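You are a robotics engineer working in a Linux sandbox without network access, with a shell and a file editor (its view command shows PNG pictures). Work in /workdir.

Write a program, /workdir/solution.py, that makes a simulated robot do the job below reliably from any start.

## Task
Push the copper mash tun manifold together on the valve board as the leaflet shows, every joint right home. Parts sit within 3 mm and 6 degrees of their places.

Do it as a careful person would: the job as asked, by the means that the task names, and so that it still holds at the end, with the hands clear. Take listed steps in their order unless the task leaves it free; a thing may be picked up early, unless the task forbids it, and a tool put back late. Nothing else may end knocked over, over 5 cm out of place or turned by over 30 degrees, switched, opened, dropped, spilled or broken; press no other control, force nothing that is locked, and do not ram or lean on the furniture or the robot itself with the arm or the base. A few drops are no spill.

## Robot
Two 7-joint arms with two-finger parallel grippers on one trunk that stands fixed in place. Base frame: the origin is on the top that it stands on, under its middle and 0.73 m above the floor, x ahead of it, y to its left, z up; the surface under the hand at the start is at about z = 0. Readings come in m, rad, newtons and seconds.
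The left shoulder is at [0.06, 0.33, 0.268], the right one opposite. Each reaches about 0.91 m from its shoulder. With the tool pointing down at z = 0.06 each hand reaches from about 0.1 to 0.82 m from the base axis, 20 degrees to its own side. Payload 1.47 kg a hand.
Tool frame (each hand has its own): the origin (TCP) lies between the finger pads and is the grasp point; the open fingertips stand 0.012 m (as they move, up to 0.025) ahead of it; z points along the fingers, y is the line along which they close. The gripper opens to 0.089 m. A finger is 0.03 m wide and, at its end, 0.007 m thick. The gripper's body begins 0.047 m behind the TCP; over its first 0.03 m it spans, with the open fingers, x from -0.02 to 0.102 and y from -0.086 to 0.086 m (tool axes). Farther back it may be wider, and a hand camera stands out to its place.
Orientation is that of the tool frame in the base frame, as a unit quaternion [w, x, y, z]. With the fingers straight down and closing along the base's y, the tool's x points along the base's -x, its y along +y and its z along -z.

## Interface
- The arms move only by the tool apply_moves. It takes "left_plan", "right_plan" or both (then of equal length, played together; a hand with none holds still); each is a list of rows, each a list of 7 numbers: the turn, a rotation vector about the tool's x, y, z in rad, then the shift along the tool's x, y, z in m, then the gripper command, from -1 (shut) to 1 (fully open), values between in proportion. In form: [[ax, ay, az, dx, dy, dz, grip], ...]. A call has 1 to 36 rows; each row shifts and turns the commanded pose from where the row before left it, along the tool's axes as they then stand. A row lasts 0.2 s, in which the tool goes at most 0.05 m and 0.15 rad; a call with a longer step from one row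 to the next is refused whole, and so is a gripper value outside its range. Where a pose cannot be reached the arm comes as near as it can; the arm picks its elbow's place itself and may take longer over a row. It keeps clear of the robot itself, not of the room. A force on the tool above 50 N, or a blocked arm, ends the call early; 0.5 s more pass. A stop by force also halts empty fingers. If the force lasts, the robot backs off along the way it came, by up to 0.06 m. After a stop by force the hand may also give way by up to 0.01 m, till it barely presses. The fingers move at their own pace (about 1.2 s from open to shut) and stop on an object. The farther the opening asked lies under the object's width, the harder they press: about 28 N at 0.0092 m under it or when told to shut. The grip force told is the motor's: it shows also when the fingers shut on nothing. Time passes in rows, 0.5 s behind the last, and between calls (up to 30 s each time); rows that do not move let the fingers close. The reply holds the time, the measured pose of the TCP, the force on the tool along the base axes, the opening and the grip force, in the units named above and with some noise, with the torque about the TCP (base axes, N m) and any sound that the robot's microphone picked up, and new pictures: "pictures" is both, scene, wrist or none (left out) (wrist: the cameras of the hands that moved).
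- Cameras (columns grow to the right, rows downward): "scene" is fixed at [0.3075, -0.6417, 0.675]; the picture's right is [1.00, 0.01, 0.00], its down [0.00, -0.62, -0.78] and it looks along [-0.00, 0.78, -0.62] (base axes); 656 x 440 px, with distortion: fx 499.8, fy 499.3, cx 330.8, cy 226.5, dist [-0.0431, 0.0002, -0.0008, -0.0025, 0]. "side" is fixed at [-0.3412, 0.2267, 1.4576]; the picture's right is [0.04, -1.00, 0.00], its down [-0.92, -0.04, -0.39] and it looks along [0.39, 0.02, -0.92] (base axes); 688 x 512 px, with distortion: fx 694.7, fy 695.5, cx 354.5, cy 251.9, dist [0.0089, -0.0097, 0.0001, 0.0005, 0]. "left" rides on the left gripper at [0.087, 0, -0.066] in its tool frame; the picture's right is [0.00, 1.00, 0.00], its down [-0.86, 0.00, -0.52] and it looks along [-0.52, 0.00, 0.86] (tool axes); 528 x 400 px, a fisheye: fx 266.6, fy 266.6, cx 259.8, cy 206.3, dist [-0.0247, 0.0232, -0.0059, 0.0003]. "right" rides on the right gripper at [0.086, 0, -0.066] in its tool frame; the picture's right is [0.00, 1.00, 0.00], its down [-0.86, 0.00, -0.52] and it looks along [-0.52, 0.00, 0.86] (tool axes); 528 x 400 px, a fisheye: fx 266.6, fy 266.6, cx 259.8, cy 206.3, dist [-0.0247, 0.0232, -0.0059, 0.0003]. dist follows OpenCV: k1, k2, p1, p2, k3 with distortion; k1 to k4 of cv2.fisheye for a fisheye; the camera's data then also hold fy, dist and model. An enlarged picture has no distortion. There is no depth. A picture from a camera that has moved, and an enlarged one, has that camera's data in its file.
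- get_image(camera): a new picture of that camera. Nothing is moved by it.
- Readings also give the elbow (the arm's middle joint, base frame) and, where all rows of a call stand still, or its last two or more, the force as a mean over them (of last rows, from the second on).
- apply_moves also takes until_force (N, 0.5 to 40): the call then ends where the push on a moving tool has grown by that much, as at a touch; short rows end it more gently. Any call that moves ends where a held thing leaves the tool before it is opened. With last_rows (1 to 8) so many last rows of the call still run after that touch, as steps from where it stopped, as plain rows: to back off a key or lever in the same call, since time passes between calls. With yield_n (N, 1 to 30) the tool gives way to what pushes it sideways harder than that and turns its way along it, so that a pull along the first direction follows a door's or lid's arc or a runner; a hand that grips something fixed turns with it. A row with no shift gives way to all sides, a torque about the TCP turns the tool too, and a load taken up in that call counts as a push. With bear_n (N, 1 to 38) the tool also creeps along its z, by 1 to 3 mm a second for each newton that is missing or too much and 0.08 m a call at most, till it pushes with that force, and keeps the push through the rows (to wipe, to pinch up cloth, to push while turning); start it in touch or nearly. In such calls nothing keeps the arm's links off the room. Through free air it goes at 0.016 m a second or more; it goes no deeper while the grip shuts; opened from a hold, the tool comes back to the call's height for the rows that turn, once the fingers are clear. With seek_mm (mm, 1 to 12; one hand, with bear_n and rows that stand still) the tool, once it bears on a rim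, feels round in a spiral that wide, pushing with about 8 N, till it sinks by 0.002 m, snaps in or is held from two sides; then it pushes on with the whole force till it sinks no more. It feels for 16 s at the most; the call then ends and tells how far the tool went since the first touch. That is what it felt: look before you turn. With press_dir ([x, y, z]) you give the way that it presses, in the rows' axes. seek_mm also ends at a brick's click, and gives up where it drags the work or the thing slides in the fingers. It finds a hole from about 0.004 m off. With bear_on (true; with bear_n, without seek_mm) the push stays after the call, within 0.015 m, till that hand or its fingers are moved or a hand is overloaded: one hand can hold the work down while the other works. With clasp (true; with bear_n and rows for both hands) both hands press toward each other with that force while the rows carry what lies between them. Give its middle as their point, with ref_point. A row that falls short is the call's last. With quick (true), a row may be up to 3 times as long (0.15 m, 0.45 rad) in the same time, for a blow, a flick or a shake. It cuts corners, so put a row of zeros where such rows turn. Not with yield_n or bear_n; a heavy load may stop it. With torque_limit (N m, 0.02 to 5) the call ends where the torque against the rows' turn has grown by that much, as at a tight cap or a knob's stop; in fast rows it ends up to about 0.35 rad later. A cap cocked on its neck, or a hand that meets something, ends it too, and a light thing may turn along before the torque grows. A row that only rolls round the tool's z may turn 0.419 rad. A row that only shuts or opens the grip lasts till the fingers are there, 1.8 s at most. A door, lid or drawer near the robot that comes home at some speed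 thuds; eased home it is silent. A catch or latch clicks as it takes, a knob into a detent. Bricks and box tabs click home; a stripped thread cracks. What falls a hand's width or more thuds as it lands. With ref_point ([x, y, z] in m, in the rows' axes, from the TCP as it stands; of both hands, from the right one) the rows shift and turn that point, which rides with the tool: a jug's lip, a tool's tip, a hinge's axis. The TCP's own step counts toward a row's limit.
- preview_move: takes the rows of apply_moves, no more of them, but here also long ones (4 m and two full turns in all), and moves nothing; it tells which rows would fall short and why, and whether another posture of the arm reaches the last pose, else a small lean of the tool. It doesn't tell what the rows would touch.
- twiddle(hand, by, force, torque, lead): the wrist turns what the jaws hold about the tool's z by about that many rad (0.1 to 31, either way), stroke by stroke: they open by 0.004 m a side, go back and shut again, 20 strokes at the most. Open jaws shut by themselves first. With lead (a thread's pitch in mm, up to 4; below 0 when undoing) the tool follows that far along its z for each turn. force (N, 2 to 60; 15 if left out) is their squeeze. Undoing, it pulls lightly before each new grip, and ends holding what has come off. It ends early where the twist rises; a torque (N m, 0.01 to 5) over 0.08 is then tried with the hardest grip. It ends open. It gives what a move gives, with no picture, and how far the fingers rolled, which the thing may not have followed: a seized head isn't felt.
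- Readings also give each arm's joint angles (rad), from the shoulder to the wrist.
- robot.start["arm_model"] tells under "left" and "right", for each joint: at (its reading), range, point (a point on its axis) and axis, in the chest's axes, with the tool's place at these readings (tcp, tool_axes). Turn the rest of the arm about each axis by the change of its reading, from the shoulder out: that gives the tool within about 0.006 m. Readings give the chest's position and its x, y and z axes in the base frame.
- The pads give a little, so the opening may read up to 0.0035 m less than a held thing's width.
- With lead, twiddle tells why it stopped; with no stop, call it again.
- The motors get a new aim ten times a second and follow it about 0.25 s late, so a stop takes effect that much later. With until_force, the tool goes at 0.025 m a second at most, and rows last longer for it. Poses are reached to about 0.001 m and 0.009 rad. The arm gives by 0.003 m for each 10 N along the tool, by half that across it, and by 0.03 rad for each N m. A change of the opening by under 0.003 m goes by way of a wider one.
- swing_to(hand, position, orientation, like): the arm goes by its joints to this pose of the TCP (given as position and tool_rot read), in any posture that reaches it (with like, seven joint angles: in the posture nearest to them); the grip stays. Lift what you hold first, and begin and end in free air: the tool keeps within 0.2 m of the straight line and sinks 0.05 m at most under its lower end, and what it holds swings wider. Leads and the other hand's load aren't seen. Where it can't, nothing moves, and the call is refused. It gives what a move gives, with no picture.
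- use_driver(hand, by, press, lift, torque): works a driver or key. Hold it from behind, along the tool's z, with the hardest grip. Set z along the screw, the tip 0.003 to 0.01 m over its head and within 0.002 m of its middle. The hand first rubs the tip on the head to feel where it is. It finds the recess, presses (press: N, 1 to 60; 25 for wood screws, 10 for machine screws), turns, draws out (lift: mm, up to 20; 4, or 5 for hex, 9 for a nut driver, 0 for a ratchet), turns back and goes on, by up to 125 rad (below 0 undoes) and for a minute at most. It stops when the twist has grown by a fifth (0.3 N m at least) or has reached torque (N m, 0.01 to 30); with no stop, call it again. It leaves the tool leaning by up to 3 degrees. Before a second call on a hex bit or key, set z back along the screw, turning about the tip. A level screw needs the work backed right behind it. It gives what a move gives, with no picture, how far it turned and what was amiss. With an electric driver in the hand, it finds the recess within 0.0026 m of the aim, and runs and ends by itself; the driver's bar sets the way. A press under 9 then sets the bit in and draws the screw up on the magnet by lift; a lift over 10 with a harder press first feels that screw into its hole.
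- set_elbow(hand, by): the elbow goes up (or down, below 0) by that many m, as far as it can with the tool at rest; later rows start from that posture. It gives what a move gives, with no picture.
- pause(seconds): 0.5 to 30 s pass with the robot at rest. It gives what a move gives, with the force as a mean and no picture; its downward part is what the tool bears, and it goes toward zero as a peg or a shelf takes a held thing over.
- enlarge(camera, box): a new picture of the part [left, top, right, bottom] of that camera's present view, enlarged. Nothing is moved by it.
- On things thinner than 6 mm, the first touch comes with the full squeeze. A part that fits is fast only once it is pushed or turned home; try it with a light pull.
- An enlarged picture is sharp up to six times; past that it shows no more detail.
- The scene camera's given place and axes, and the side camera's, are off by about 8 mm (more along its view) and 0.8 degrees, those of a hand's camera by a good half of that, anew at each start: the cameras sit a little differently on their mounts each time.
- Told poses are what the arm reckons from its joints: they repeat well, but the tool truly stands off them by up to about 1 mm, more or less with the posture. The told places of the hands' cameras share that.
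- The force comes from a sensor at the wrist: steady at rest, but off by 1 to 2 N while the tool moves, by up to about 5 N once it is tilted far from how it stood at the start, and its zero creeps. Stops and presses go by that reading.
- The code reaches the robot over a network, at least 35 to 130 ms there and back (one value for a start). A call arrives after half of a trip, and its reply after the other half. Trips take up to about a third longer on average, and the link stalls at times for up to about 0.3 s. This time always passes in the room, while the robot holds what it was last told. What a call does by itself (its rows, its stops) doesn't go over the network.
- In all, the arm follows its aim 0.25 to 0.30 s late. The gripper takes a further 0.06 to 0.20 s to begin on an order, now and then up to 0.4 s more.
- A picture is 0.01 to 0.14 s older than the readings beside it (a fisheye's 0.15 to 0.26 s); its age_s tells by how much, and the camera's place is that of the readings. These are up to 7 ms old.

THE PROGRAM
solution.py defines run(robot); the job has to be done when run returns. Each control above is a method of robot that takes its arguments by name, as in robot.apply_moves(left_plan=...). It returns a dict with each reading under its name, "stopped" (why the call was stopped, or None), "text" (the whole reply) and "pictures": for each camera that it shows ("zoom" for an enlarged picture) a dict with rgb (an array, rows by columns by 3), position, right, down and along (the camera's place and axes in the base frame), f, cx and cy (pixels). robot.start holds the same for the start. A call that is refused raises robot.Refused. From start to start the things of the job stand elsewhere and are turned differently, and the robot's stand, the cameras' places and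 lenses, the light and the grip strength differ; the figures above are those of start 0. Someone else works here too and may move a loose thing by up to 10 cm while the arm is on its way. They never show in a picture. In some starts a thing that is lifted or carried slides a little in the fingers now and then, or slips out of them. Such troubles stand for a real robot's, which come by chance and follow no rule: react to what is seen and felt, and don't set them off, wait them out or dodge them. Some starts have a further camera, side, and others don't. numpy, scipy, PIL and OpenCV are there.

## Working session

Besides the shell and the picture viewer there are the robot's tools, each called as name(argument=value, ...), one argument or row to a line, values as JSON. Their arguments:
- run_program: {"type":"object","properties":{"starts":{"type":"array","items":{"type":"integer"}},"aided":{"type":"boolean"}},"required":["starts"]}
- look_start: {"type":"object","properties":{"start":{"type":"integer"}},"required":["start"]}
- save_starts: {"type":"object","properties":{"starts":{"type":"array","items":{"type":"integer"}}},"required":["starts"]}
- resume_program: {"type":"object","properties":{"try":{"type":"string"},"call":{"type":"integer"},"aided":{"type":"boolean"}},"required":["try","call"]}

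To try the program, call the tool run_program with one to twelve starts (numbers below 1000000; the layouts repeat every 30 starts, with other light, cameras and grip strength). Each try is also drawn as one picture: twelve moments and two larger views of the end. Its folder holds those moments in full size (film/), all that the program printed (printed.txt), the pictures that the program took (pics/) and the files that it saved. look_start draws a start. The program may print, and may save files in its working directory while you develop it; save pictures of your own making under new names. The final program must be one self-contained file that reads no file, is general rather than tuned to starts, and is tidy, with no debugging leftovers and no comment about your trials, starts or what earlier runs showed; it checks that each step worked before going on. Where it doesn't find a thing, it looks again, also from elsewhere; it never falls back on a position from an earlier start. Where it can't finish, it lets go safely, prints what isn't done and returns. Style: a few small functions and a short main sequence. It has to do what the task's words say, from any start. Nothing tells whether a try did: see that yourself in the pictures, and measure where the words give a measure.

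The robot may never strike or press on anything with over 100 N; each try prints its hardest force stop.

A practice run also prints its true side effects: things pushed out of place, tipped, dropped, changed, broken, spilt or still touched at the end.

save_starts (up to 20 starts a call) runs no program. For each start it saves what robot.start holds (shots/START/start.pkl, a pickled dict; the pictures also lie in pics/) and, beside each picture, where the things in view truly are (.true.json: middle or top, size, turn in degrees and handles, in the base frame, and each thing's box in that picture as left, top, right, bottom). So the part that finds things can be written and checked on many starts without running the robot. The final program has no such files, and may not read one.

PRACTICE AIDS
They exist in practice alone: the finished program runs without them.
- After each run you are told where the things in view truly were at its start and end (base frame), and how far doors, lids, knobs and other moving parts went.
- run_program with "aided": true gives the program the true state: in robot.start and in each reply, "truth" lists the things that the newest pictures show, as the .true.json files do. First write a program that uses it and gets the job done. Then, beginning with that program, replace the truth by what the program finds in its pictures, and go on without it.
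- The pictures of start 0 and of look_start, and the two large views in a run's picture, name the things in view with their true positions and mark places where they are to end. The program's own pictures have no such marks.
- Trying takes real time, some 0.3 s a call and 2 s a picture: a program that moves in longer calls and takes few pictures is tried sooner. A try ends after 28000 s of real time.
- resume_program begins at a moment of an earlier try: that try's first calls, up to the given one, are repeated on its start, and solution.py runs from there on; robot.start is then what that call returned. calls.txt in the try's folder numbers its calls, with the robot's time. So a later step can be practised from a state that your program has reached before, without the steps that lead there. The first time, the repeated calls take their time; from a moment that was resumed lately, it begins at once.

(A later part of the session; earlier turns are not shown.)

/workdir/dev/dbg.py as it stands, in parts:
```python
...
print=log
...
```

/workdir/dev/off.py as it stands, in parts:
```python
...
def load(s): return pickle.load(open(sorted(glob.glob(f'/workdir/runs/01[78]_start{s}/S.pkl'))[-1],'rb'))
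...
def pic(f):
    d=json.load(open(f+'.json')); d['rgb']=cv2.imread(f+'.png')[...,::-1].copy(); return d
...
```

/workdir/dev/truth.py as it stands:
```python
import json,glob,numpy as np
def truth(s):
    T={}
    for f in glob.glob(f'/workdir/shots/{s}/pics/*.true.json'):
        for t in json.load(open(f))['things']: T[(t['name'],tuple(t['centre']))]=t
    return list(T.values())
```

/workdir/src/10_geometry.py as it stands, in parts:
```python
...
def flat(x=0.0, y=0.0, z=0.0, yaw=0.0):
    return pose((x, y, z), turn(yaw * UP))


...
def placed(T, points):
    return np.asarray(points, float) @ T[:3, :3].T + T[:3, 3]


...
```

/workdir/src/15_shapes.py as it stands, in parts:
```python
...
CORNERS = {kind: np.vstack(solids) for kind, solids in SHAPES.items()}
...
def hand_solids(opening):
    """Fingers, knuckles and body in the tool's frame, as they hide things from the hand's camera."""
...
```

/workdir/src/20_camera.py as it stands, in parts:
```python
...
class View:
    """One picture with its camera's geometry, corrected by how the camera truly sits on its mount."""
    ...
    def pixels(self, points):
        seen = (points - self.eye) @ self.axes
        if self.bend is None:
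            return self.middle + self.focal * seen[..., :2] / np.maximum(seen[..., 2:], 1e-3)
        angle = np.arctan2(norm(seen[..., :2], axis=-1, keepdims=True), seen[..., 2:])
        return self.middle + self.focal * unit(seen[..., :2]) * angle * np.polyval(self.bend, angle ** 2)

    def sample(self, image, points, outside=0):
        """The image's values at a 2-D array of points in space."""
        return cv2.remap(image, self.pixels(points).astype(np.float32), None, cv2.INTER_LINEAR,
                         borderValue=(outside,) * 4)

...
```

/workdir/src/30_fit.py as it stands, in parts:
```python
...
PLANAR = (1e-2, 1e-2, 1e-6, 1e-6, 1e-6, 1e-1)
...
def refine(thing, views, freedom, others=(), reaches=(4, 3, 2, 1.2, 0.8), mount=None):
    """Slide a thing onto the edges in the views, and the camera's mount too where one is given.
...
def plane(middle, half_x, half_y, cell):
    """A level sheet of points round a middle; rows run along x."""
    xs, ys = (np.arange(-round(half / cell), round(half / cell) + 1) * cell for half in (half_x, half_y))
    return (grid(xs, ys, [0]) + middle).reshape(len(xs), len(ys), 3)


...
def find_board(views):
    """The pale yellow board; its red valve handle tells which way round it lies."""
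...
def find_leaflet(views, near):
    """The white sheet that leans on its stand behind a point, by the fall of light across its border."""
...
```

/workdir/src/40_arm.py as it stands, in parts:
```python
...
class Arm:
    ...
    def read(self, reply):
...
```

View /workdir/runs/026_start6/film.png

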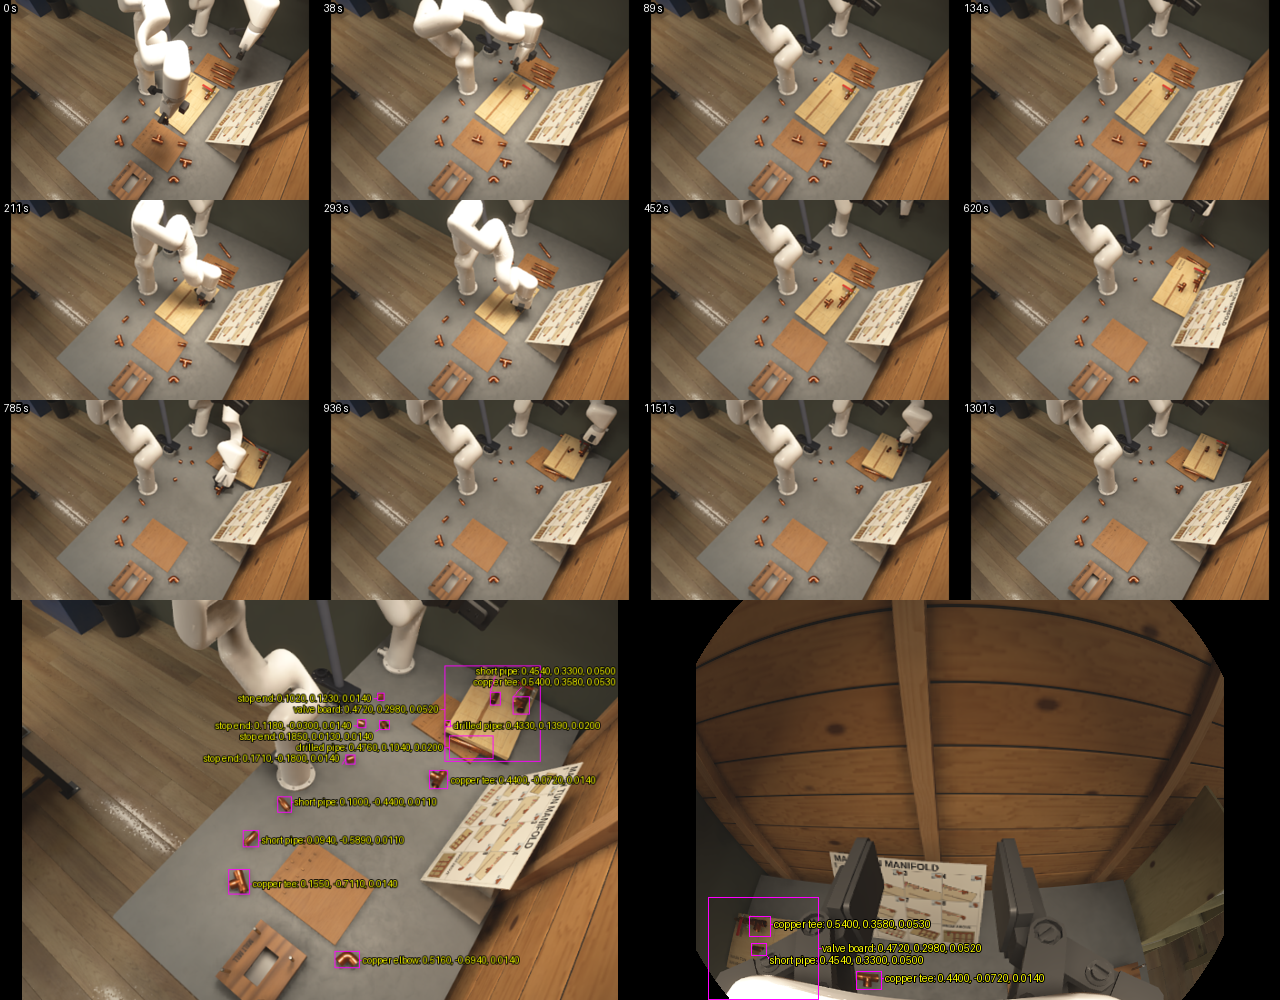

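```bash
cd /workdir && awk -F'[][ ]' '$2>=219 && $2<=412' runs/026_start6/log.txt | cut -c1-200; grep -nE "^(2[56][0-9]|3[5-9][0-9])\b" runs/026_start6/calls.txt | cut -c1-200 | head -5; head -3 runs/026_start6/calls.txt
```

```text
[219 311s]   confirmed True short pipe 74/85 0.2s | short pipe err [0.7 2.  1.2] dyaw -0.7 ttilt 12
[219 311s]   measured 1 [0.7 0.9] fault 0.9 right
[219 311s] JOINED 1 right 1 0.89 0:[-0.3 0.4]T[-0.2 -0.7] 1:[0.7 0.9]T[-1.3 0.3]
[225 316s]   recognise2 0.7s tee [ 0.5159 -0.5814  0.0133] yaw -157 tilt 0.5 q 0.85 | copper tee err [ 1.3 -0.4 -0.7] dyaw -0.4 ttilt 0
[225 316s]   plan 0.7s right cost 0.25 w 0.044 z [ 0.   -0.01 -1.  ] lay z [ 0.  0. -1.]
[229 325s]   confirmed True tee 240/258 0.0s | copper tee err [ 0.6 -0.6 -0.7] dyaw -0.5 ttilt 0
[238 341s]   carried 0.1s 
[239 344s]   stop: stopped in row 10 (right hand): FORCE
[241 346s] FETCHED tee [-0.0757  0.0612  0.0126]
[247 351s]   recognise2 0.6s tee [ 0.3468 -0.2845  0.0292] yaw 87 tilt 0.8 q 0.90 | copper tee err [ 1.   0.9 -1.9] dyaw 0.5 ttilt 0
[253 360s]   confirmed True tee 220/262 0.0s | copper tee err [ 1.   0.7 -0.2] dyaw 0.4 ttilt 0
[260 369s]   stop: stopped in row 1 (right hand): the held thing left the tool
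[260 369s] With 2 parts fitted: the tee has slipped.
[275 391s]   recognise1 0.4s tee [ 0.4123 -0.2104  0.0244] yaw 87 tilt 4.6 q 0.80 | copper tee err [ 1.6  2.1 -5.9] dyaw -0.0 ttilt 0
[275 391s]   recognise1 0.4s tee [ 0.3479 -0.2854  0.0244] yaw 88 tilt 3.9 q 0.90 | copper tee err [ 1.2 -0.  -7.2] dyaw -0.2 ttilt 0
[275 391s]   recognise1 2.4s stop end [ 0.4118 -0.2576  0.0059] yaw 79 tilt 30.4 q 0.77 | short pipe err [  3.8  -6.6 -23.1] dyaw -8.2 ttilt 12
[275 391s]   recognise1 2.5s stop end [ 0.4187 -0.1136  0.0186] yaw -87 tilt 61.1 q 0.61 | copper tee err [ 16.7  98.4 -12.4] dyaw -173.5 ttilt 0
[275 391s]   recognise1 2.4s [ 0.391 -0.186  0.017]
[276 391s]   recognise1 1.6s [ 0.339 -0.285  0.017]
[277 391s]   recognise1 0.2s stop end [ 0.1717 -0.1797  0.0117] yaw 58 tilt 1.8 q 0.90 | stop end err [ 0.7  0.3 -2.3] dyaw -0.5 ttilt 0
[278 391s]   recognise1 1.2s [ 0.641 -0.19   0.017]
[280 407s]   stop: stopped (left hand): the arm was blocked
[282 410s]   stop: stopped (left hand): the force on the tool passed its limit at 50 N (the readings are from after the stop)
[283 411s]   stop: stopped (left hand): the force on the tool passed its limit at 50 N (the readings are from after the stop)
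[284 412s]   stop: stopped (left hand): the force on the tool passed its limit at 63 N (the readings are from after the stop)
[285 414s]   stop: stopped (left hand): the force on the tool passed its limit at 64 N (the readings are from after the stop)
[286 415s]   stop: stopped (left hand): the force on the tool passed its limit at 52 N (the readings are from after the stop)
[287 416s]   stop: stopped (left hand): the force on the tool passed its limit at 50 N (the readings are from after the stop)
[288 417s]   stop: stopped (left hand): the force on the tool passed its limit at 50 N (the readings are from after the stop)
[289 418s]   stop: stopped (left hand): the force on the tool passed its limit at 58 N (the readings are from after the stop)
[290 420s]   stop: stopped (left hand): the force on the tool passed its limit at 70 N (the readings are from after the stop)
[291 421s]   stop: stopped (left hand): the force on the tool passed its limit at 50 N (the readings are from after the stop)
[292 422s]   stop: stopped (left hand): the force on the tool passed its limit at 50 N (the readings are from after the stop)
[293 424s]   stop: stopped (left hand): the force on the tool passed its limit at 54 N (the readings are from after the stop)
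[294 425s]   stop: stopped (left hand): the force on the tool passed its limit at 51 N (the readings are from after the stop)
[295 426s]   stop: stopped (left hand): the force on the tool passed its limit at 50 N (the readings are from after the stop)
[296 428s]   stop: stopped (left hand): the force on the tool passed its limit at 50 N (the readings are from after the stop)
[297 430s]   stop: stopped (left hand): the force on the tool passed its limit at 50 N (the readings are from after the stop)
[298 431s]   stop: stopped (left hand): the force on the tool passed its limit at 50 N (the readings are from after the stop)
[299 432s]   stop: stopped (left hand): the force on the tool passed its limit at 61 N (the readings are from after the stop)
[300 434s]   stop: stopped (left hand): the force on the tool passed its limit at 57 N (the readings are from after the stop)
[301 435s]   stop: stopped (left hand): the force on the tool passed its limit at 65 N (the readings are from after the stop)
[302 436s]   stop: stopped (left hand): the force on the tool passed its limit at 53 N (the readings are from after the stop)
[303 438s]   stop: stopped (left hand): the force on the tool passed its limit at 50 N (the readings are from after the stop)
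[304 440s]   stop: stopped (left hand): the force on the tool passed its limit at 54 N (the readings are from after the stop)
[305 441s]   stop: stopped (left hand): the force on the tool passed its limit at 50 N (the readings are from after the stop)
[306 443s]   stop: stopped (left hand): the force on the tool passed its limit at 60 N (the readings are from after the stop)
[307 444s]   stop: stopped (left hand): the force on the tool passed its limit at 50 N (the readings are from after the stop)
[308 445s]   stop: stopped (left hand): the force on the tool passed its limit at 53 N (the readings are from after the stop)
[309 446s]   stop: stopped (left hand): the force on the tool passed its limit at 51 N (the readings are from after the stop)
[310 448s]   stop: stopped (left hand): the force on the tool passed its limit at 50 N (the readings are from after the stop)
[311 449s]   stop: stopped (left hand): the force on the tool passed its limit at 54 N (the readings are from after the stop)
[312 450s]   stop: stopped (left hand): the force on the tool passed its limit at 56 N (the readings are from after the stop)
[313 452s]   stop: stopped (left hand): the force on the tool passed its limit at 50 N (the readings are from after the stop)
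[314 453s]   stop: stopped (left hand): the force on the tool passed its limit at 50 N (the readings are from after the stop)
[315 455s]   stop: stopped (left hand): the force on the tool passed its limit at 50 N (the readings are from after the stop)
[316 456s]   stop: stopped (left hand): the force on the tool passed its limit at 59 N (the readings are from after the stop)
[317 458s]   stop: stopped (left hand): the force on the tool passed its limit at 50 N (the readings are from after the stop)
[318 459s]   stop: stopped (left hand): the force on the tool passed its limit at 59 N (the readings are from after the stop)
[319 461s]   stop: stopped (left hand): the force on the tool passed its limit at 61 N (the readings are from after the stop)
[320 462s]   stop: stopped (left hand): the force on the tool passed its limit at 54 N (the readings are from after the stop)
[321 464s]   stop: stopped (left hand): the force on the tool passed its limit at 60 N (the readings are from after the stop)
[322 465s]   stop: stopped (left hand): the force on the tool passed its limit at 56 N (the readings are from after the stop)
[323 467s]   stop: stopped (left hand): the force on the tool passed its limit at 51 N (the readings are from after the stop)
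[324 468s]   stop: stopped (left hand): the force on the tool passed its limit at 52 N (the readings are from after the stop)
[325 470s]   stop: stopped (left hand): the force on the tool passed its limit at 50 N (the readings are from after the stop)
[326 471s]   stop: stopped (left hand): the force on the tool passed its limit at 59 N (the readings are from after the stop)
[327 473s]   stop: stopped (left hand): the force on the tool passed its limit at 57 N (the readings are from after the stop)
[328 475s]   stop: stopped (left hand): the force on the tool passed its limit at 58 N (the readings are from after the stop)
[329 476s]   stop: stopped (left hand): the force on the tool passed its limit at 51 N (the readings are from after the stop)
[330 478s]   stop: stopped (left hand): the force on the tool passed its limit at 69 N (the readings are from after the stop)
[331 479s]   stop: stopped (left hand): the force on the tool passed its limit at 50 N (the readings are from after the stop)
[333 482s]   stop: stopped (left hand): the force on the tool passed its limit at 51 N (the readings are from after the stop)
[334 483s]   stop: stopped (left hand): the force on the tool passed its limit at 50 N (the readings are from after the stop)
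[335 484s]   stop: stopped (left hand): the force on the tool passed its limit at 50 N (the readings are from after the stop)
[336 485s]   stop: stopped (left hand): the force on the tool passed its limit at 50 N (the readings are from after the stop)
[337 486s]   stop: stopped (left hand): the force on the tool passed its limit at 50 N (the readings are from after the stop)
[338 487s]   stop: stopped (left hand): the force on the tool passed its limit at 50 N (the readings are from after the stop)
[340 491s]   stop: stopped (left hand): the force on the tool passed its limit at 51 N (the readings are from after the stop)
[341 494s]   stop: stopped (left hand): the force on the tool passed its limit at 50 N (the readings are from after the stop)
[342 495s]   stop: stopped (left hand): the force on the tool passed its limit at 68 N (the readings are from after the stop)
[343 496s]   stop: stopped (left hand): the force on the tool passed its limit at 50 N (the readings are from after the stop)
[344 498s]   stop: stopped (left hand): the force on the tool passed its limit at 51 N (the readings are from after the stop)
[345 499s]   stop: stopped (left hand): the force on the tool passed its limit at 50 N (the readings are from after the stop)
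[346 501s]   stop: stopped (left hand): the force on the tool passed its limit at 55 N (the readings are from after the stop)
[347 502s]   stop: stopped (left hand): the force on the tool passed its limit at 58 N (the readings are from after the stop)
[348 503s]   stop: stopped (left hand): the force on the tool passed its limit at 88 N (the readings are from after the stop)
[349 506s]   stop: stopped (left hand): the force on the tool passed its limit at 61 N (the readings are from after the stop)
[351 509s]   stop: stopped (left hand): the force on the tool passed its limit at 50 N (the readings are from after the stop)
[353 513s]   stop: stopped (left hand): the force on the tool passed its limit at 54 N (the readings are from after the stop)
[354 514s]   stop: stopped (left hand): the force on the tool passed its limit at 59 N (the readings are from after the stop)
[355 516s]   stop: stopped (left hand): the force on the tool passed its limit at 59 N (the readings are from after the stop)
[357 520s]   stop: stopped (left hand): the force on the tool passed its limit at 50 N (the readings are from after the stop)
[358 522s]   stop: stopped (left hand): the force on the tool passed its limit at 53 N (the readings are from after the stop)
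[359 523s]   stop: stopped (left hand): the force on the tool passed its limit at 62 N (the readings are from after the stop)
[360 524s]   stop: stopped (left hand): the force on the tool passed its limit at 55 N (the readings are from after the stop)
[361 526s]   stop: stopped (left hand): the force on the tool passed its limit at 54 N (the readings are from after the stop)
[362 527s]   stop: stopped (left hand): the force on the tool passed its limit at 54 N (the readings are from after the stop)
[363 529s]   stop: stopped (left hand): the force on the tool passed its limit at 50 N (the readings are from after the stop)
[364 531s]   stop: stopped (left hand): the force on the tool passed its limit at 72 N (the readings are from after the stop)
[365 532s]   stop: stopped (left hand): the force on the tool passed its limit at 57 N (the readings are from after the stop)
[366 534s]   stop: stopped (left hand): the force on the tool passed its limit at 57 N (the readings are from after the stop)
[367 535s]   stop: stopped (left hand): the force on the tool passed its limit at 50 N (the readings are from after the stop)
[368 536s]   stop: stopped (left hand): the force on the tool passed its limit at 50 N (the readings are from after the stop)
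[378 551s]   recognise2 0.6s tee [ 0.4107 -0.2122  0.0291] yaw 87 tilt 0.4 q 0.87 | copper tee err [-0.1  0.3 -2. ] dyaw -0.2 ttilt 0
[378 551s]   plan 0.6s left cost 0.67 w 0.044 z [-0.01 -0.3  -0.96] lay z [-0.3  -0.   -0.95]
[382 559s]   confirmed True tee 226/259 0.0s | copper tee err [-0.3  0.1 -2. ] dyaw 0.0 ttilt 0
[390 573s]   stop: stopped in row 16 (left hand): the held thing left the tool
[390 573s] With 2 parts fitted: the tee has slipped.
[394 579s]   stop: stopped (left hand): the arm was blocked (forearm on something outside)
[396 583s]   stop: stopped (left hand): the arm was blocked (forearm on something outside)
[397 585s]   stop: stopped (left hand): the arm was blocked (forearm on something outside)
[398 586s]   stop: stopped (left hand): the arm was blocked (forearm on something outside)
[402 589s]   recognise1 0.6s short pipe [0.4917 0.1841 0.0177] yaw -10 tilt 0.6 q 0.81 | drilled pipe err [51.7 -5.9 -2.3] dyaw -2.1 ttilt 3
[402 589s]   recognise1 3.1s elbow [0.516  0.1042 0.0086] yaw -167 tilt 63.2 q 0.76 | drilled pipe err [38.6 15.4 -3.3] dyaw 28.2 ttilt 60
[402 589s]   recognise1 3.0s drilled pipe [0.538  0.0176 0.0349] yaw 94 tilt 2.1 q 0.72 | copper tee err [ 21.    7.6 -22.1] dyaw -3.6 ttilt 11
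[402 589s]   recognise1 3.1s tee [ 0.4659 -0.0703  0.0291] yaw 67 tilt 56.8 q 0.71 | copper tee err [  8.2   0.7 -21. ] dyaw -25.3 ttilt 5
[402 589s]   recognise1 0.5s stop end [0.5208 0.0069 0.0216] yaw 2 tilt 0.3 q 0.84 | copper tee err [  3.8  -3.1 -35.4] dyaw -96.4 ttilt 11
[402 589s]   recognise1 3.1s tee [0.542  0.1312 0.0211] yaw -87 tilt 57.5 q 0.67 | drilled pipe err [76.8 47.7 -6.3] dyaw 108.4 ttilt 60
[402 589s]   recognise1 3.0s [0.522 0.052 0.017]
[403 589s]   recognise1 1.4s [ 0.459 -0.061  0.017]
[404 589s]   recognise1 0.2s stop end [0.1003 0.1239 0.0096] yaw -136 tilt 1.0 q 0.91 | stop end err [-1.7  0.9 -4.4] dyaw 0.6 ttilt 0
[405 589s]   recognise1 0.3s stop end [ 0.1176 -0.0306  0.0117] yaw -171 tilt 2.5 q 0.91 | stop end err [-0.4 -0.6 -2.3] dyaw 0.6 ttilt 0
[406 589s]   recognise1 0.3s stop end [0.1847 0.0129 0.0111] yaw -29 tilt 1.7 q 0.92 | stop end err [-0.3 -0.1 -2.9] dyaw -0.9 ttilt 0
[412 614s]   recognise2 3.0s [0.542 0.131 0.021]
[412 614s] With 2 parts fitted: the tee is no longer where it was.
250:250 357.4 s get_image
251:251 358.5 s apply_moves
252:252 359.7 s pause
253:253 359.8 s enlarge
254:254 360.7 s apply_moves
1 3.6 s swing_to
2 6.2 s swing_to
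3 7.3 s pause
```

```bash
cd /workdir && sed -n 256,284p runs/026_start6/calls.txt | cut -c1-150; ls runs/026_start6/pics | grep png | awk -F_ '$1+0>=0' | sed -n 1,200p | tr '\n' ' ' | cut -c1-2500; ls runs/026_start6/film runs/026_start6
```

```text
256 363.9 s apply_moves
257 365.4 s apply_moves
258 366.6 s apply_moves
259 368.1 s apply_moves
260 369.3 s apply_moves
261 370.6 s apply_moves
262 371.9 s apply_moves
263 372.9 s apply_moves
264 376.2 s swing_to
265 378.9 s swing_to
266 380.0 s pause
267 380.2 s get_image
268 382.9 s swing_to
269 386.4 s swing_to
270 387.5 s pause
271 387.6 s get_image
272 389.5 s swing_to
273 390.7 s pause
274 390.8 s get_image
275 391.1 s enlarge
276 399.4 s enlarge
277 401.1 s enlarge
278 401.5 s enlarge
279 405.6 s swing_to
280 407.3 s swing_to
281 408.9 s swing_to
282 410.3 s swing_to
283 411.4 s swing_to
284 412.5 s swing_to
000_left.png 000_right.png 000_scene.png 000_side.png 005_left.png 010_right.png 014_right.png 018_right.png 021_right.png 025_right.png 030_right.png 033_right.png 037_right.png 040_right.png 046_left.png 050_left.png 053_left.png 057_left.png 061_left.png 065_left.png 069_left.png 072_left.png 077_right.png 078_zoom.png 079_zoom.png 083_right.png 084_zoom.png 085_zoom.png 086_zoom.png 087_zoom.png 088_zoom.png 092_right.png 093_zoom.png 097_right.png 098_zoom.png 101_right.png 102_zoom.png 103_zoom.png 105_zoom.png 106_zoom.png 107_zoom.png 108_zoom.png 109_zoom.png 110_zoom.png 111_zoom.png 116_left.png 117_zoom.png 122_zoom.png 125_zoom.png 131_zoom.png 148_zoom.png 152_zoom.png 155_right.png 159_zoom.png 172_zoom.png 184_right.png 185_zoom.png 189_zoom.png 192_zoom.png 197_zoom.png 213_zoom.png 217_zoom.png 220_right.png 223_zoom.png 236_zoom.png 248_right.png 249_zoom.png 253_right.png 254_zoom.png 257_zoom.png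 260_zoom.png 264_zoom.png 281_zoom.png 284_zoom.png 287_right.png 290_zoom.png 305_left.png 310_right.png 313_right.png 314_zoom.png 315_zoom.png 316_zoom.png 317_zoom.png 416_left.png 420_zoom.png 423_zoom.png 428_zoom.png 448_left.png 449_zoom.png 450_zoom.png 451_zoom.png 452_zoom.png 453_zoom.png 456_zoom.png 459_zoom.png 463_left.png 464_zoom.png 465_zoom.png 466_zoom.png 467_zoom.png 470_zoom.png 473_zoom.png 477_zoom.png 495_left.png 496_zoom.png 497_zoom.png 501_zoom.png 504_zoom.png 508_zoom.png 527_left.png 528_zoom.png 529_zoom.png 530_zoom.png 533_zoom.png 536_zoom.png 540_zoom.png 560_left.png 561_zoom.png 562_zoom.png 566_zoom.png 569_zoom.png 573_zoom.png 587_left.png 588_zoom.png 592_zoom.png 595_zoom.png 599_zoom.png 613_left.png 614_zoom.png 615_zoom.png 616_zoom.png 619_zoom.png 622_zoom.png 627_zoom.png 641_left.png 642_zoom.png 643_zoom.png 644_zoom.png 656_zoom.png 660_zoom.png 663_left.png 664_zoom.png 665_zoom.png 666_zoom.png 669_zoom.png 672_zoom.png 676_zoom.png 683_left.png 684_zoom.png 685_zoom.png 689_zoom.png 692_zoom.png 695_left.png 696_zoom.png 697_zoom.png 698_zoom.png 701_zoom.png 704_zoom.png 707_left.png 708_zoom.png 709_zoom.png 710_zoom.png 714_zoom.png 717_zoom.png 720_left.png 721_zoom.png 722_zoom.png 723_zoom.png 726_zoom.png 729_zoom.png 733_zoom.png 748_left.png 749_zoom.png 750_zoom.png 753_zoom.png 756_zoom.png 759_left.png 760_zoom.png 761_zoom.png 764_zoom.png 767_zoom.png 770_left.png 771_zoom.png 772_zoom.png 776_zoom.png 779_zoom.png 782_left.png 783_zoom.png 784_zoom.png 787_zoom.png 790_zo
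runs/026_start6:
calls.txt
ck
dbg
film
film.png
log.txt
pics
printed.txt
solution.py

runs/026_start6/film:
00_0s.png
01_38s.png
02_89s.png
03_134s.png
04_211s.png
05_293s.png
06_452s.png
07_620s.png
08_785s.png
09_936s.png
10_1151s.png
11_1301s.png
```

```bash
cd /workdir && cat dev/mont.py; cd runs/026_start6; python3 ../../dev/mont.py /tmp/m.png 3 520 pics/305_left.png pics/310_right.png pics/313_right.png film/06_452s.png pics/287_right.png pics/290_zoom.png
```

```text
import sys,cv2,numpy as np,glob
# usage: mont.py out cols size files...
out=sys.argv[1]; cols=int(sys.argv[2]); S=int(sys.argv[3]); fs=sys.argv[4:]
ims=[]
for f in fs:
    i=cv2.imread(f); k=S/max(i.shape[:2]); i=cv2.resize(i,None,fx=k,fy=k,interpolation=cv2.INTER_AREA if k<1 else cv2.INTER_CUBIC)
    ims.append((f,i))
H=max(i.shape[0] for f,i in ims); W=max(i.shape[1] for f,i in ims)
rows=(len(ims)+cols-1)//cols
M=np.zeros((rows*H,cols*W,3),np.uint8)
for n,(f,i) in enumerate(ims):
    y,x=n//cols*H,n%cols*W; M[y:y+i.shape[0],x:x+i.shape[1]]=i
    cv2.putText(M,f.split('/')[-1][:-4],(x+3,y+14),0,0.45,(0,255,255),1)
cv2.imwrite(out,M)
```

View /tmp/m.png

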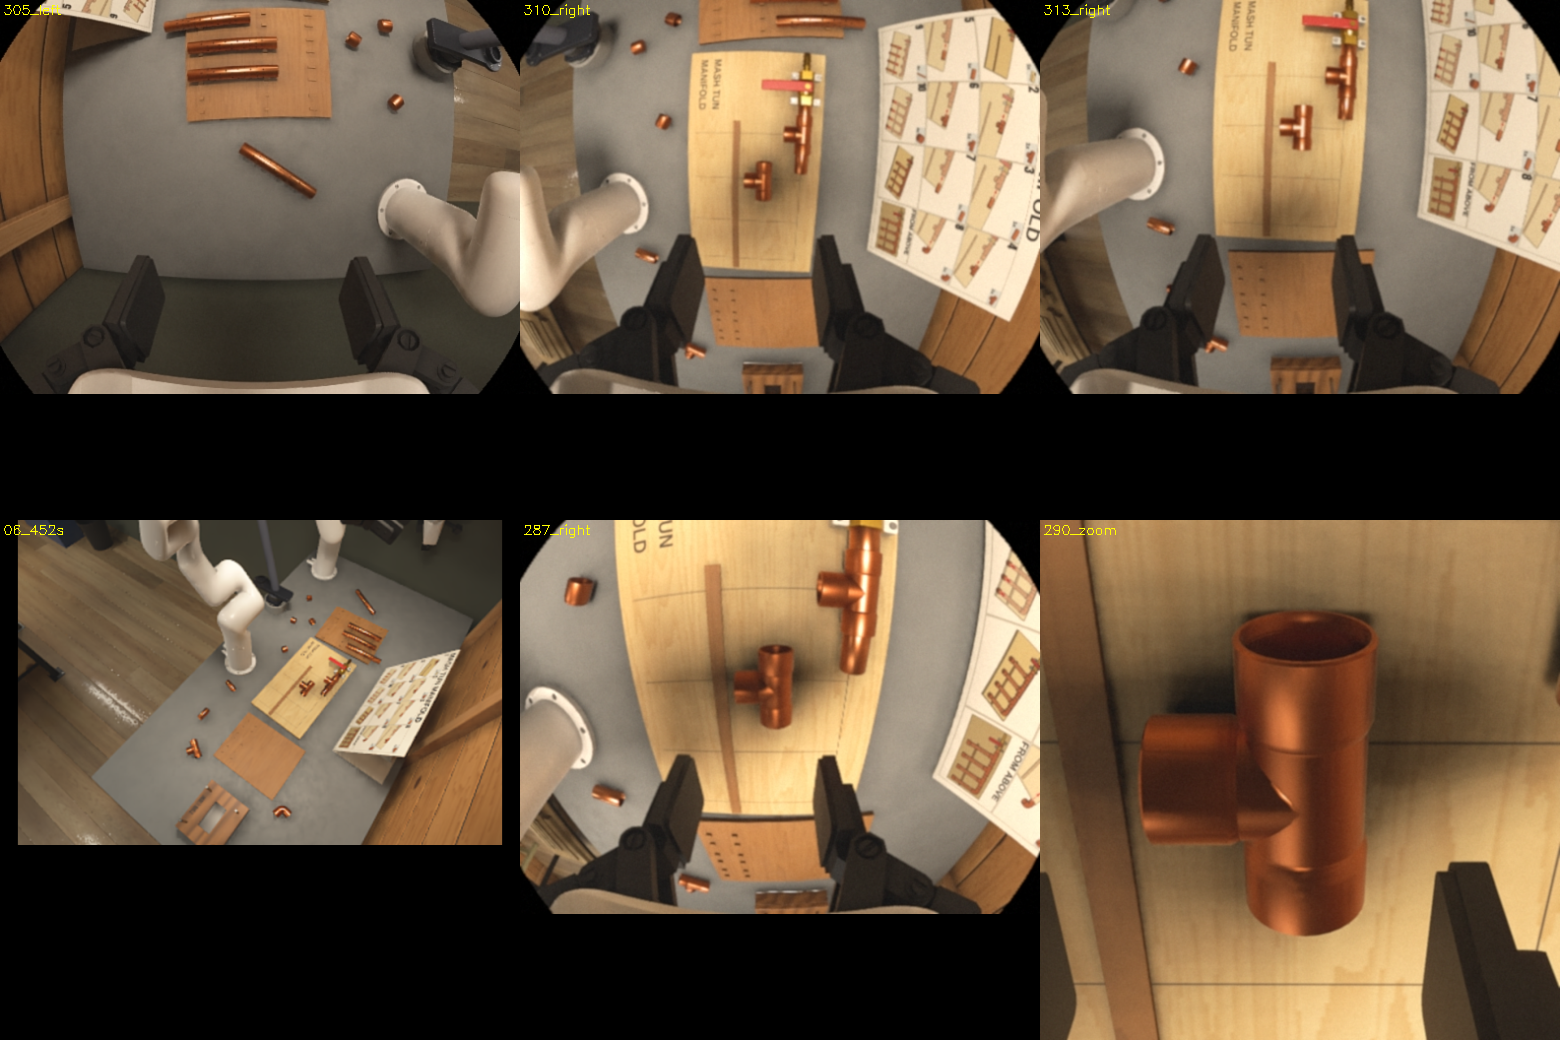

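```bash
cd /workdir && cat > dev/t17.py <<'E'
exec(open('/workdir/dev/off.py').read())
r='runs/026_start6/'
ck=pickle.load(open(r+'ck/241.pkl','rb'))
print(ck['board'][1], ck['leaflet'][1][:3,3])
def V(f,h):
    p=pic(r+'pics/'+f); v=View(p,ck['arms'][h]['mount']); now=v.told@inv(ck['arms'][h]['lens'])
    v.hand=[placed(now,s) for s in hand_solids(0.052)]; return v
views=[V('305_left','left'),V('310_right','right')]
b=find_board(views); print(b.T)
refine(b, views, PLANAR, reaches=(12, 10, 8)); print(b.T)
handle = plane((0.084, 0.03, 0.04), 0.02, 0.03, 0.004)
for T in [b.T, b.T @ flat(*2 * CORNERS['board'].mean(0)[:2], 0, np.pi)]:
    print([np.percentile(v.sample(v.redness, placed(T, handle)), 90) for v in views],[v.pixels(placed(T,handle).mean((0,1))) for v in views])
print(find_leaflet(views,placed(b.T, CORNERS['board'].mean(0))).place)
E
python3 dev/t17.py
```

```text
[[ 0.0473 -0.9989 -0.      0.4113]
 [ 0.9989  0.0473 -0.     -0.2123]
 [ 0.     -0.      1.      0.0175]
 [ 0.      0.      0.      1.    ]] [ 0.5414 -0.2079  0.    ]
[[ 0.0523 -0.9986  0.      0.41  ]
 [ 0.9986  0.0523  0.     -0.21  ]
 [ 0.      0.      1.      0.0175]
 [ 0.      0.      0.      1.    ]]
[[ 0.0488 -0.9988 -0.      0.4111]
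 [ 0.9988  0.0488 -0.     -0.2116]
 [ 0.     -0.      1.      0.0175]
 [ 0.      0.      0.      1.    ]]
[np.float32(0.0), np.float32(0.7632027)] [array([244.5909, -44.0027]), array([271.3382,  80.0475])]
[np.float32(0.0), np.float32(0.36391258)] [array([ 302.9165, -122.8232]), array([202.0381, 255.062 ])]
[ 0.5499 -0.2142  0.    ]
```

```bash
cd /workdir && cat >> dev/t17.py <<'E'
print({h:ck['arms'][h]['gap'] for h in ('left','right')})
for gl,gr in ((0.0888,0.052),(0.0888,0.05),(0.0888,0.056)):
    views=[V('305_left','left'),V('310_right','right')]
    for v,h,g in zip(views,('left','right'),(gl,gr)):
        now=v.told@inv(ck['arms'][h]['lens']); v.hand=[placed(now,s) for s in hand_solids(g)]
    b=find_board(views); print(b.T[:2])
    refine(b, views, PLANAR, reaches=(12, 10, 8)); print(b.T[:2])
    print(find_leaflet(views,placed(b.T, CORNERS['board'].mean(0))).place)
E
python3 dev/t17.py | tail -16; ls runs/026_start6/dbg | head -40; cat runs/026_start6/pics/305_left.json
```

```text
{'left': 0.0887, 'right': 0.0528}
[[1.   0.   0.   0.46]
 [0.   1.   0.   0.56]]
[[ 0.9996 -0.0297 -0.      0.4673]
 [ 0.0297  0.9996  0.      0.5674]]
[0.6424 0.5553 0.    ]
[[1.   0.   0.   0.46]
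 [0.   1.   0.   0.56]]
[[ 0.9996 -0.0297 -0.      0.4673]
 [ 0.0297  0.9996  0.      0.5674]]
[0.6424 0.5553 0.    ]
[[1.   0.   0.   0.46]
 [0.   1.   0.   0.56]]
[[ 0.9996 -0.0297 -0.      0.4673]
 [ 0.0297  0.9996  0.      0.5674]]
[0.6424 0.5553 0.    ]
0073_rec.jpg
0085_rec.jpg
0091_rec.jpg
0105_rec.jpg
0127_rec.jpg
0163_rec.jpg
0185_rec.jpg
0203_con_shor.jpg
0225_rec.jpg
0247_rec.jpg
0275_rec.jpg
0276_rec.jpg
0278_rec.jpg
0378_rec.jpg
0402_rec.jpg
0403_rec.jpg
0412_rec.jpg
0412_rec.pkl
0416_rec.jpg
0417_rec.jpg
0425_rec.jpg
0447_rec.jpg
0448_rec.jpg
0454_rec.jpg
0477_rec.jpg
0478_rec.jpg
0479_rec.jpg
0485_rec.jpg
0509_rec.jpg
0516_rec.jpg
0535_rec.jpg
0541_rec.jpg
0560_rec.jpg
0561_rec.jpg
0568_rec.jpg
0587_rec.jpg
0588_rec.jpg
0589_rec.jpg
0604_rec.jpg
0604_rec.pkl
{"position": [0.3605, 0.1995, 0.4501], "right": [-1.0, 0.0002, -0.0005], "down": [0.0002, 0.9629, 0.2698], "along": [0.0006, 0.2698, -0.9629], "f": 266.6, "cx": 259.8, "cy": 206.3, "fy": 266.6, "dist": [-0.0247, 0.0232, -0.0059, 0.0003], "model": "fisheye", "age_s": 0.205}
```

```bash
cd /workdir && awk -F'[][ ]' '$2>=157 && $2<=185' runs/026_start0/log.txt | cut -c1-200; echo ...; awk -F'[][ ]' '$2>=355 && $2<=400' runs/026_start0/log.txt | cut -c1-200; echo ...; awk -F'[][ ]' '$2>=602 && $2<=670' runs/026_start0/log.txt | cut -c1-200
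```

```text
[157 211s]   confirmed True tee 217/236 0.3s | copper tee err [ 0.9  0.6 -0.4] dyaw -0.3 ttilt 0
[157 211s]   measured 0 [ 0.5 -0.5] fault 0.6 left
[157 211s] JOINED 0 left 1 0.63 0:[0.5 -0.5]T[-0.6 -0.1]
[163 220s]   recognise2 0.6s short pipe [0.1244 0.1769 0.0101] yaw -28 tilt 3.7 q 0.93 | short pipe err [ 0.4  0.9 -0.9] dyaw -179.0 ttilt 0
[163 220s]   plan 1.2s right cost 0.64 w 0.022 z [-0. -0. -1.] lay z [ 0.    0.06 -1.  ]
[165 226s]   REFUSED swing_to it found no way there; nothing moved
[167 228s]   REFUSED swing_to it found no way there; nothing moved
[167 228s] With 1 parts fitted: the right hand cannot get there.
[177 242s]   recognise2 0.5s short pipe [0.1242 0.1769 0.0105] yaw -28 tilt 3.3 q 0.93 | short pipe err [ 0.2  0.9 -0.5] dyaw -179.1 ttilt 0
[177 242s]   plan 1.1s left cost 0.65 w 0.022 z [-0.26  0.14 -0.96] lay z [-0.   -0.24 -0.97]
[181 253s]   confirmed True short pipe 114/160 0.0s | short pipe err [-1.7  1.6 -0.5] dyaw -179.7 ttilt 0
...
[355 476s]   confirmed True short pipe 77/88 0.1s | short pipe err [-0.4  1.2 -0.1] dyaw -179.4 ttilt 4
[355 476s]   measured 3 [ 0.7 -0.8] fault 1.0 left
[355 476s] JOINED 3 left 1 0.89 0:[1.5 -0.7]T[0.4 -1.2] 2:[1.3 -0.8]T[1.4 -1.1] 3:[0.7 -0.8]T[-0.1 -1.4]
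[356 476s]   REFUSED swing_to it found no way there; nothing moved
[358 479s]   REFUSED swing_to it found no way there; nothing moved
[364 488s]   recognise2 0.6s tee [ 0.1417 -0.174   0.0128] yaw -161 tilt 0.6 q 0.91 | copper tee err [ 0.5  0.7 -1.3] dyaw 0.5 ttilt 0
[364 488s]   plan 0.7s left cost 0.25 w 0.044 z [-0.    0.01 -1.  ] lay z [ 0.   -0.01 -1.  ]
[366 497s]   REFUSED swing_to it found no way there; nothing moved
[368 504s]   REFUSED swing_to it found no way there; nothing moved
[368 504s] With 4 parts fitted: the left hand cannot get there.
[372 508s]   recognise1 0.3s tee [ 0.1408 -0.1746  0.0109] yaw -162 tilt 0.3 q 0.94 | copper tee err [-0.5  0.1 -3.1] dyaw 0.4 ttilt 0
[373 508s]   recognise1 1.7s stop end [ 0.3474 -0.1959  0.0057] yaw 56 tilt 31.5 q 0.78 | copper elbow err [  1.4  12.1 -11.3] dyaw 0.9 ttilt 132
[373 508s]   recognise1 1.4s elbow [ 0.3379 -0.2087  0.0007] yaw -56 tilt 49.9 q 0.87 | copper elbow err [-0.1 -1.2 -6.9] dyaw -111.1 ttilt 132
[373 508s]   recognise1 1.4s [ 0.347 -0.209  0.017]
[374 508s]   recognise1 1.4s short pipe [ 0.3756 -0.1281  0.0104] yaw 76 tilt 27.7 q 0.81 | short pipe err [ 1.6 -0.1 -9.6] dyaw -3.7 ttilt 11
[380 520s]   recognise2 0.6s tee [ 0.1409 -0.1737  0.0123] yaw -162 tilt 1.1 q 0.92 | copper tee err [-0.3  1.  -1.6] dyaw 0.4 ttilt 0
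[380 520s]   plan 0.7s left cost 0.36 w 0.044 z [ 0.01 -0.02 -1.  ] lay z [-0.  0. -1.]
[382 524s]   REFUSED swing_to it found no way there; nothing moved
[384 525s]   REFUSED swing_to it found no way there; nothing moved
[384 525s] With 4 parts fitted: the left hand cannot get there.
[389 532s]   recognise1 0.4s tee [ 0.1411 -0.1742  0.0125] yaw -162 tilt 1.3 q 0.96 | copper tee err [-0.2  0.5 -1.6] dyaw 0.3 ttilt 0
[390 532s]   recognise1 1.5s elbow [ 0.3379 -0.2071  0.0033] yaw -58 tilt 50.1 q 0.90 | copper elbow err [-0.1  0.2 -4.3] dyaw -112.7 ttilt 132
[391 532s]   recognise1 0.3s short pipe [ 0.3748 -0.1273  0.0151] yaw -100 tilt 4.3 q 0.94 | short pipe err [ 0.8  0.7 -4.9] dyaw 179.7 ttilt 11
[399 542s]   recognise2 0.7s tee [ 0.1408 -0.174   0.0124] yaw -162 tilt 0.7 q 0.91 | copper tee err [-0.4  0.7 -1.6] dyaw 0.4 ttilt 0
[399 542s]   plan 0.8s left cost 0.49 w 0.044 z [-0.28 -0.1  -0.96] lay z [-0.    0.31 -0.95]
...
[602 830s]   confirmed True elbow 161/178 0.2s | copper elbow err [ 0.7  0.2 -0.4] dyaw -89.0 ttilt 180
[602 830s]   measured 6 [ 2.2 -0.7] fault 1.6 left
[602 830s] JOINED 6 left 1 0.62 0:[1.5 -0.7]T[0.3 -1.2] 2:[1.1 -0.7]T[1.3 -0.1] 4:[2. -0.1]T[2.1 -0. ] 6:[2.2 -0.7]
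[608 838s]   recognise2 0.6s drilled pipe [0.3885 0.5526 0.0191] yaw -0 tilt 0.0 q 0.96 | drilled pipe err [ 0.5 -0.4 -0.9] dyaw -0.0 ttilt 4
[608 838s]   plan 0.9s left cost 0.28 w 0.022 z [-0. -0. -1.] lay z [ 0.  0. -1.]
[612 847s]   confirmed True drilled pipe 305/368 0.0s | drilled pipe err [ 0.2  0.4 -0.9] dyaw 0.0 ttilt 4
[621 860s]   carried 0.0s 
[622 863s]   stop: stopped in row 11 (left hand): FORCE
[624 865s] FETCHED drilled pipe [0.1152 0.115  0.0097]
[629 868s]   recognise2 0.6s drilled pipe [0.3103 0.4161 0.0283] yaw 0 tilt 0.2 q 0.90 | drilled pipe err [0.3 0.1 0.3] dyaw 0.2 ttilt 0
[635 876s]   confirmed True drilled pipe 307/368 0.0s | drilled pipe err [ 0.  -0.8  0.5] dyaw 0.2 ttilt 0
[643 886s]   stop: stopped in row 3 (left hand): the held thing left the tool
[643 886s] With 7 parts fitted: the drilled pipe has slipped.
[656 902s] With 7 parts fitted: no camera gets near enough.
[665 913s] With 7 parts fitted: no camera gets near enough.
```

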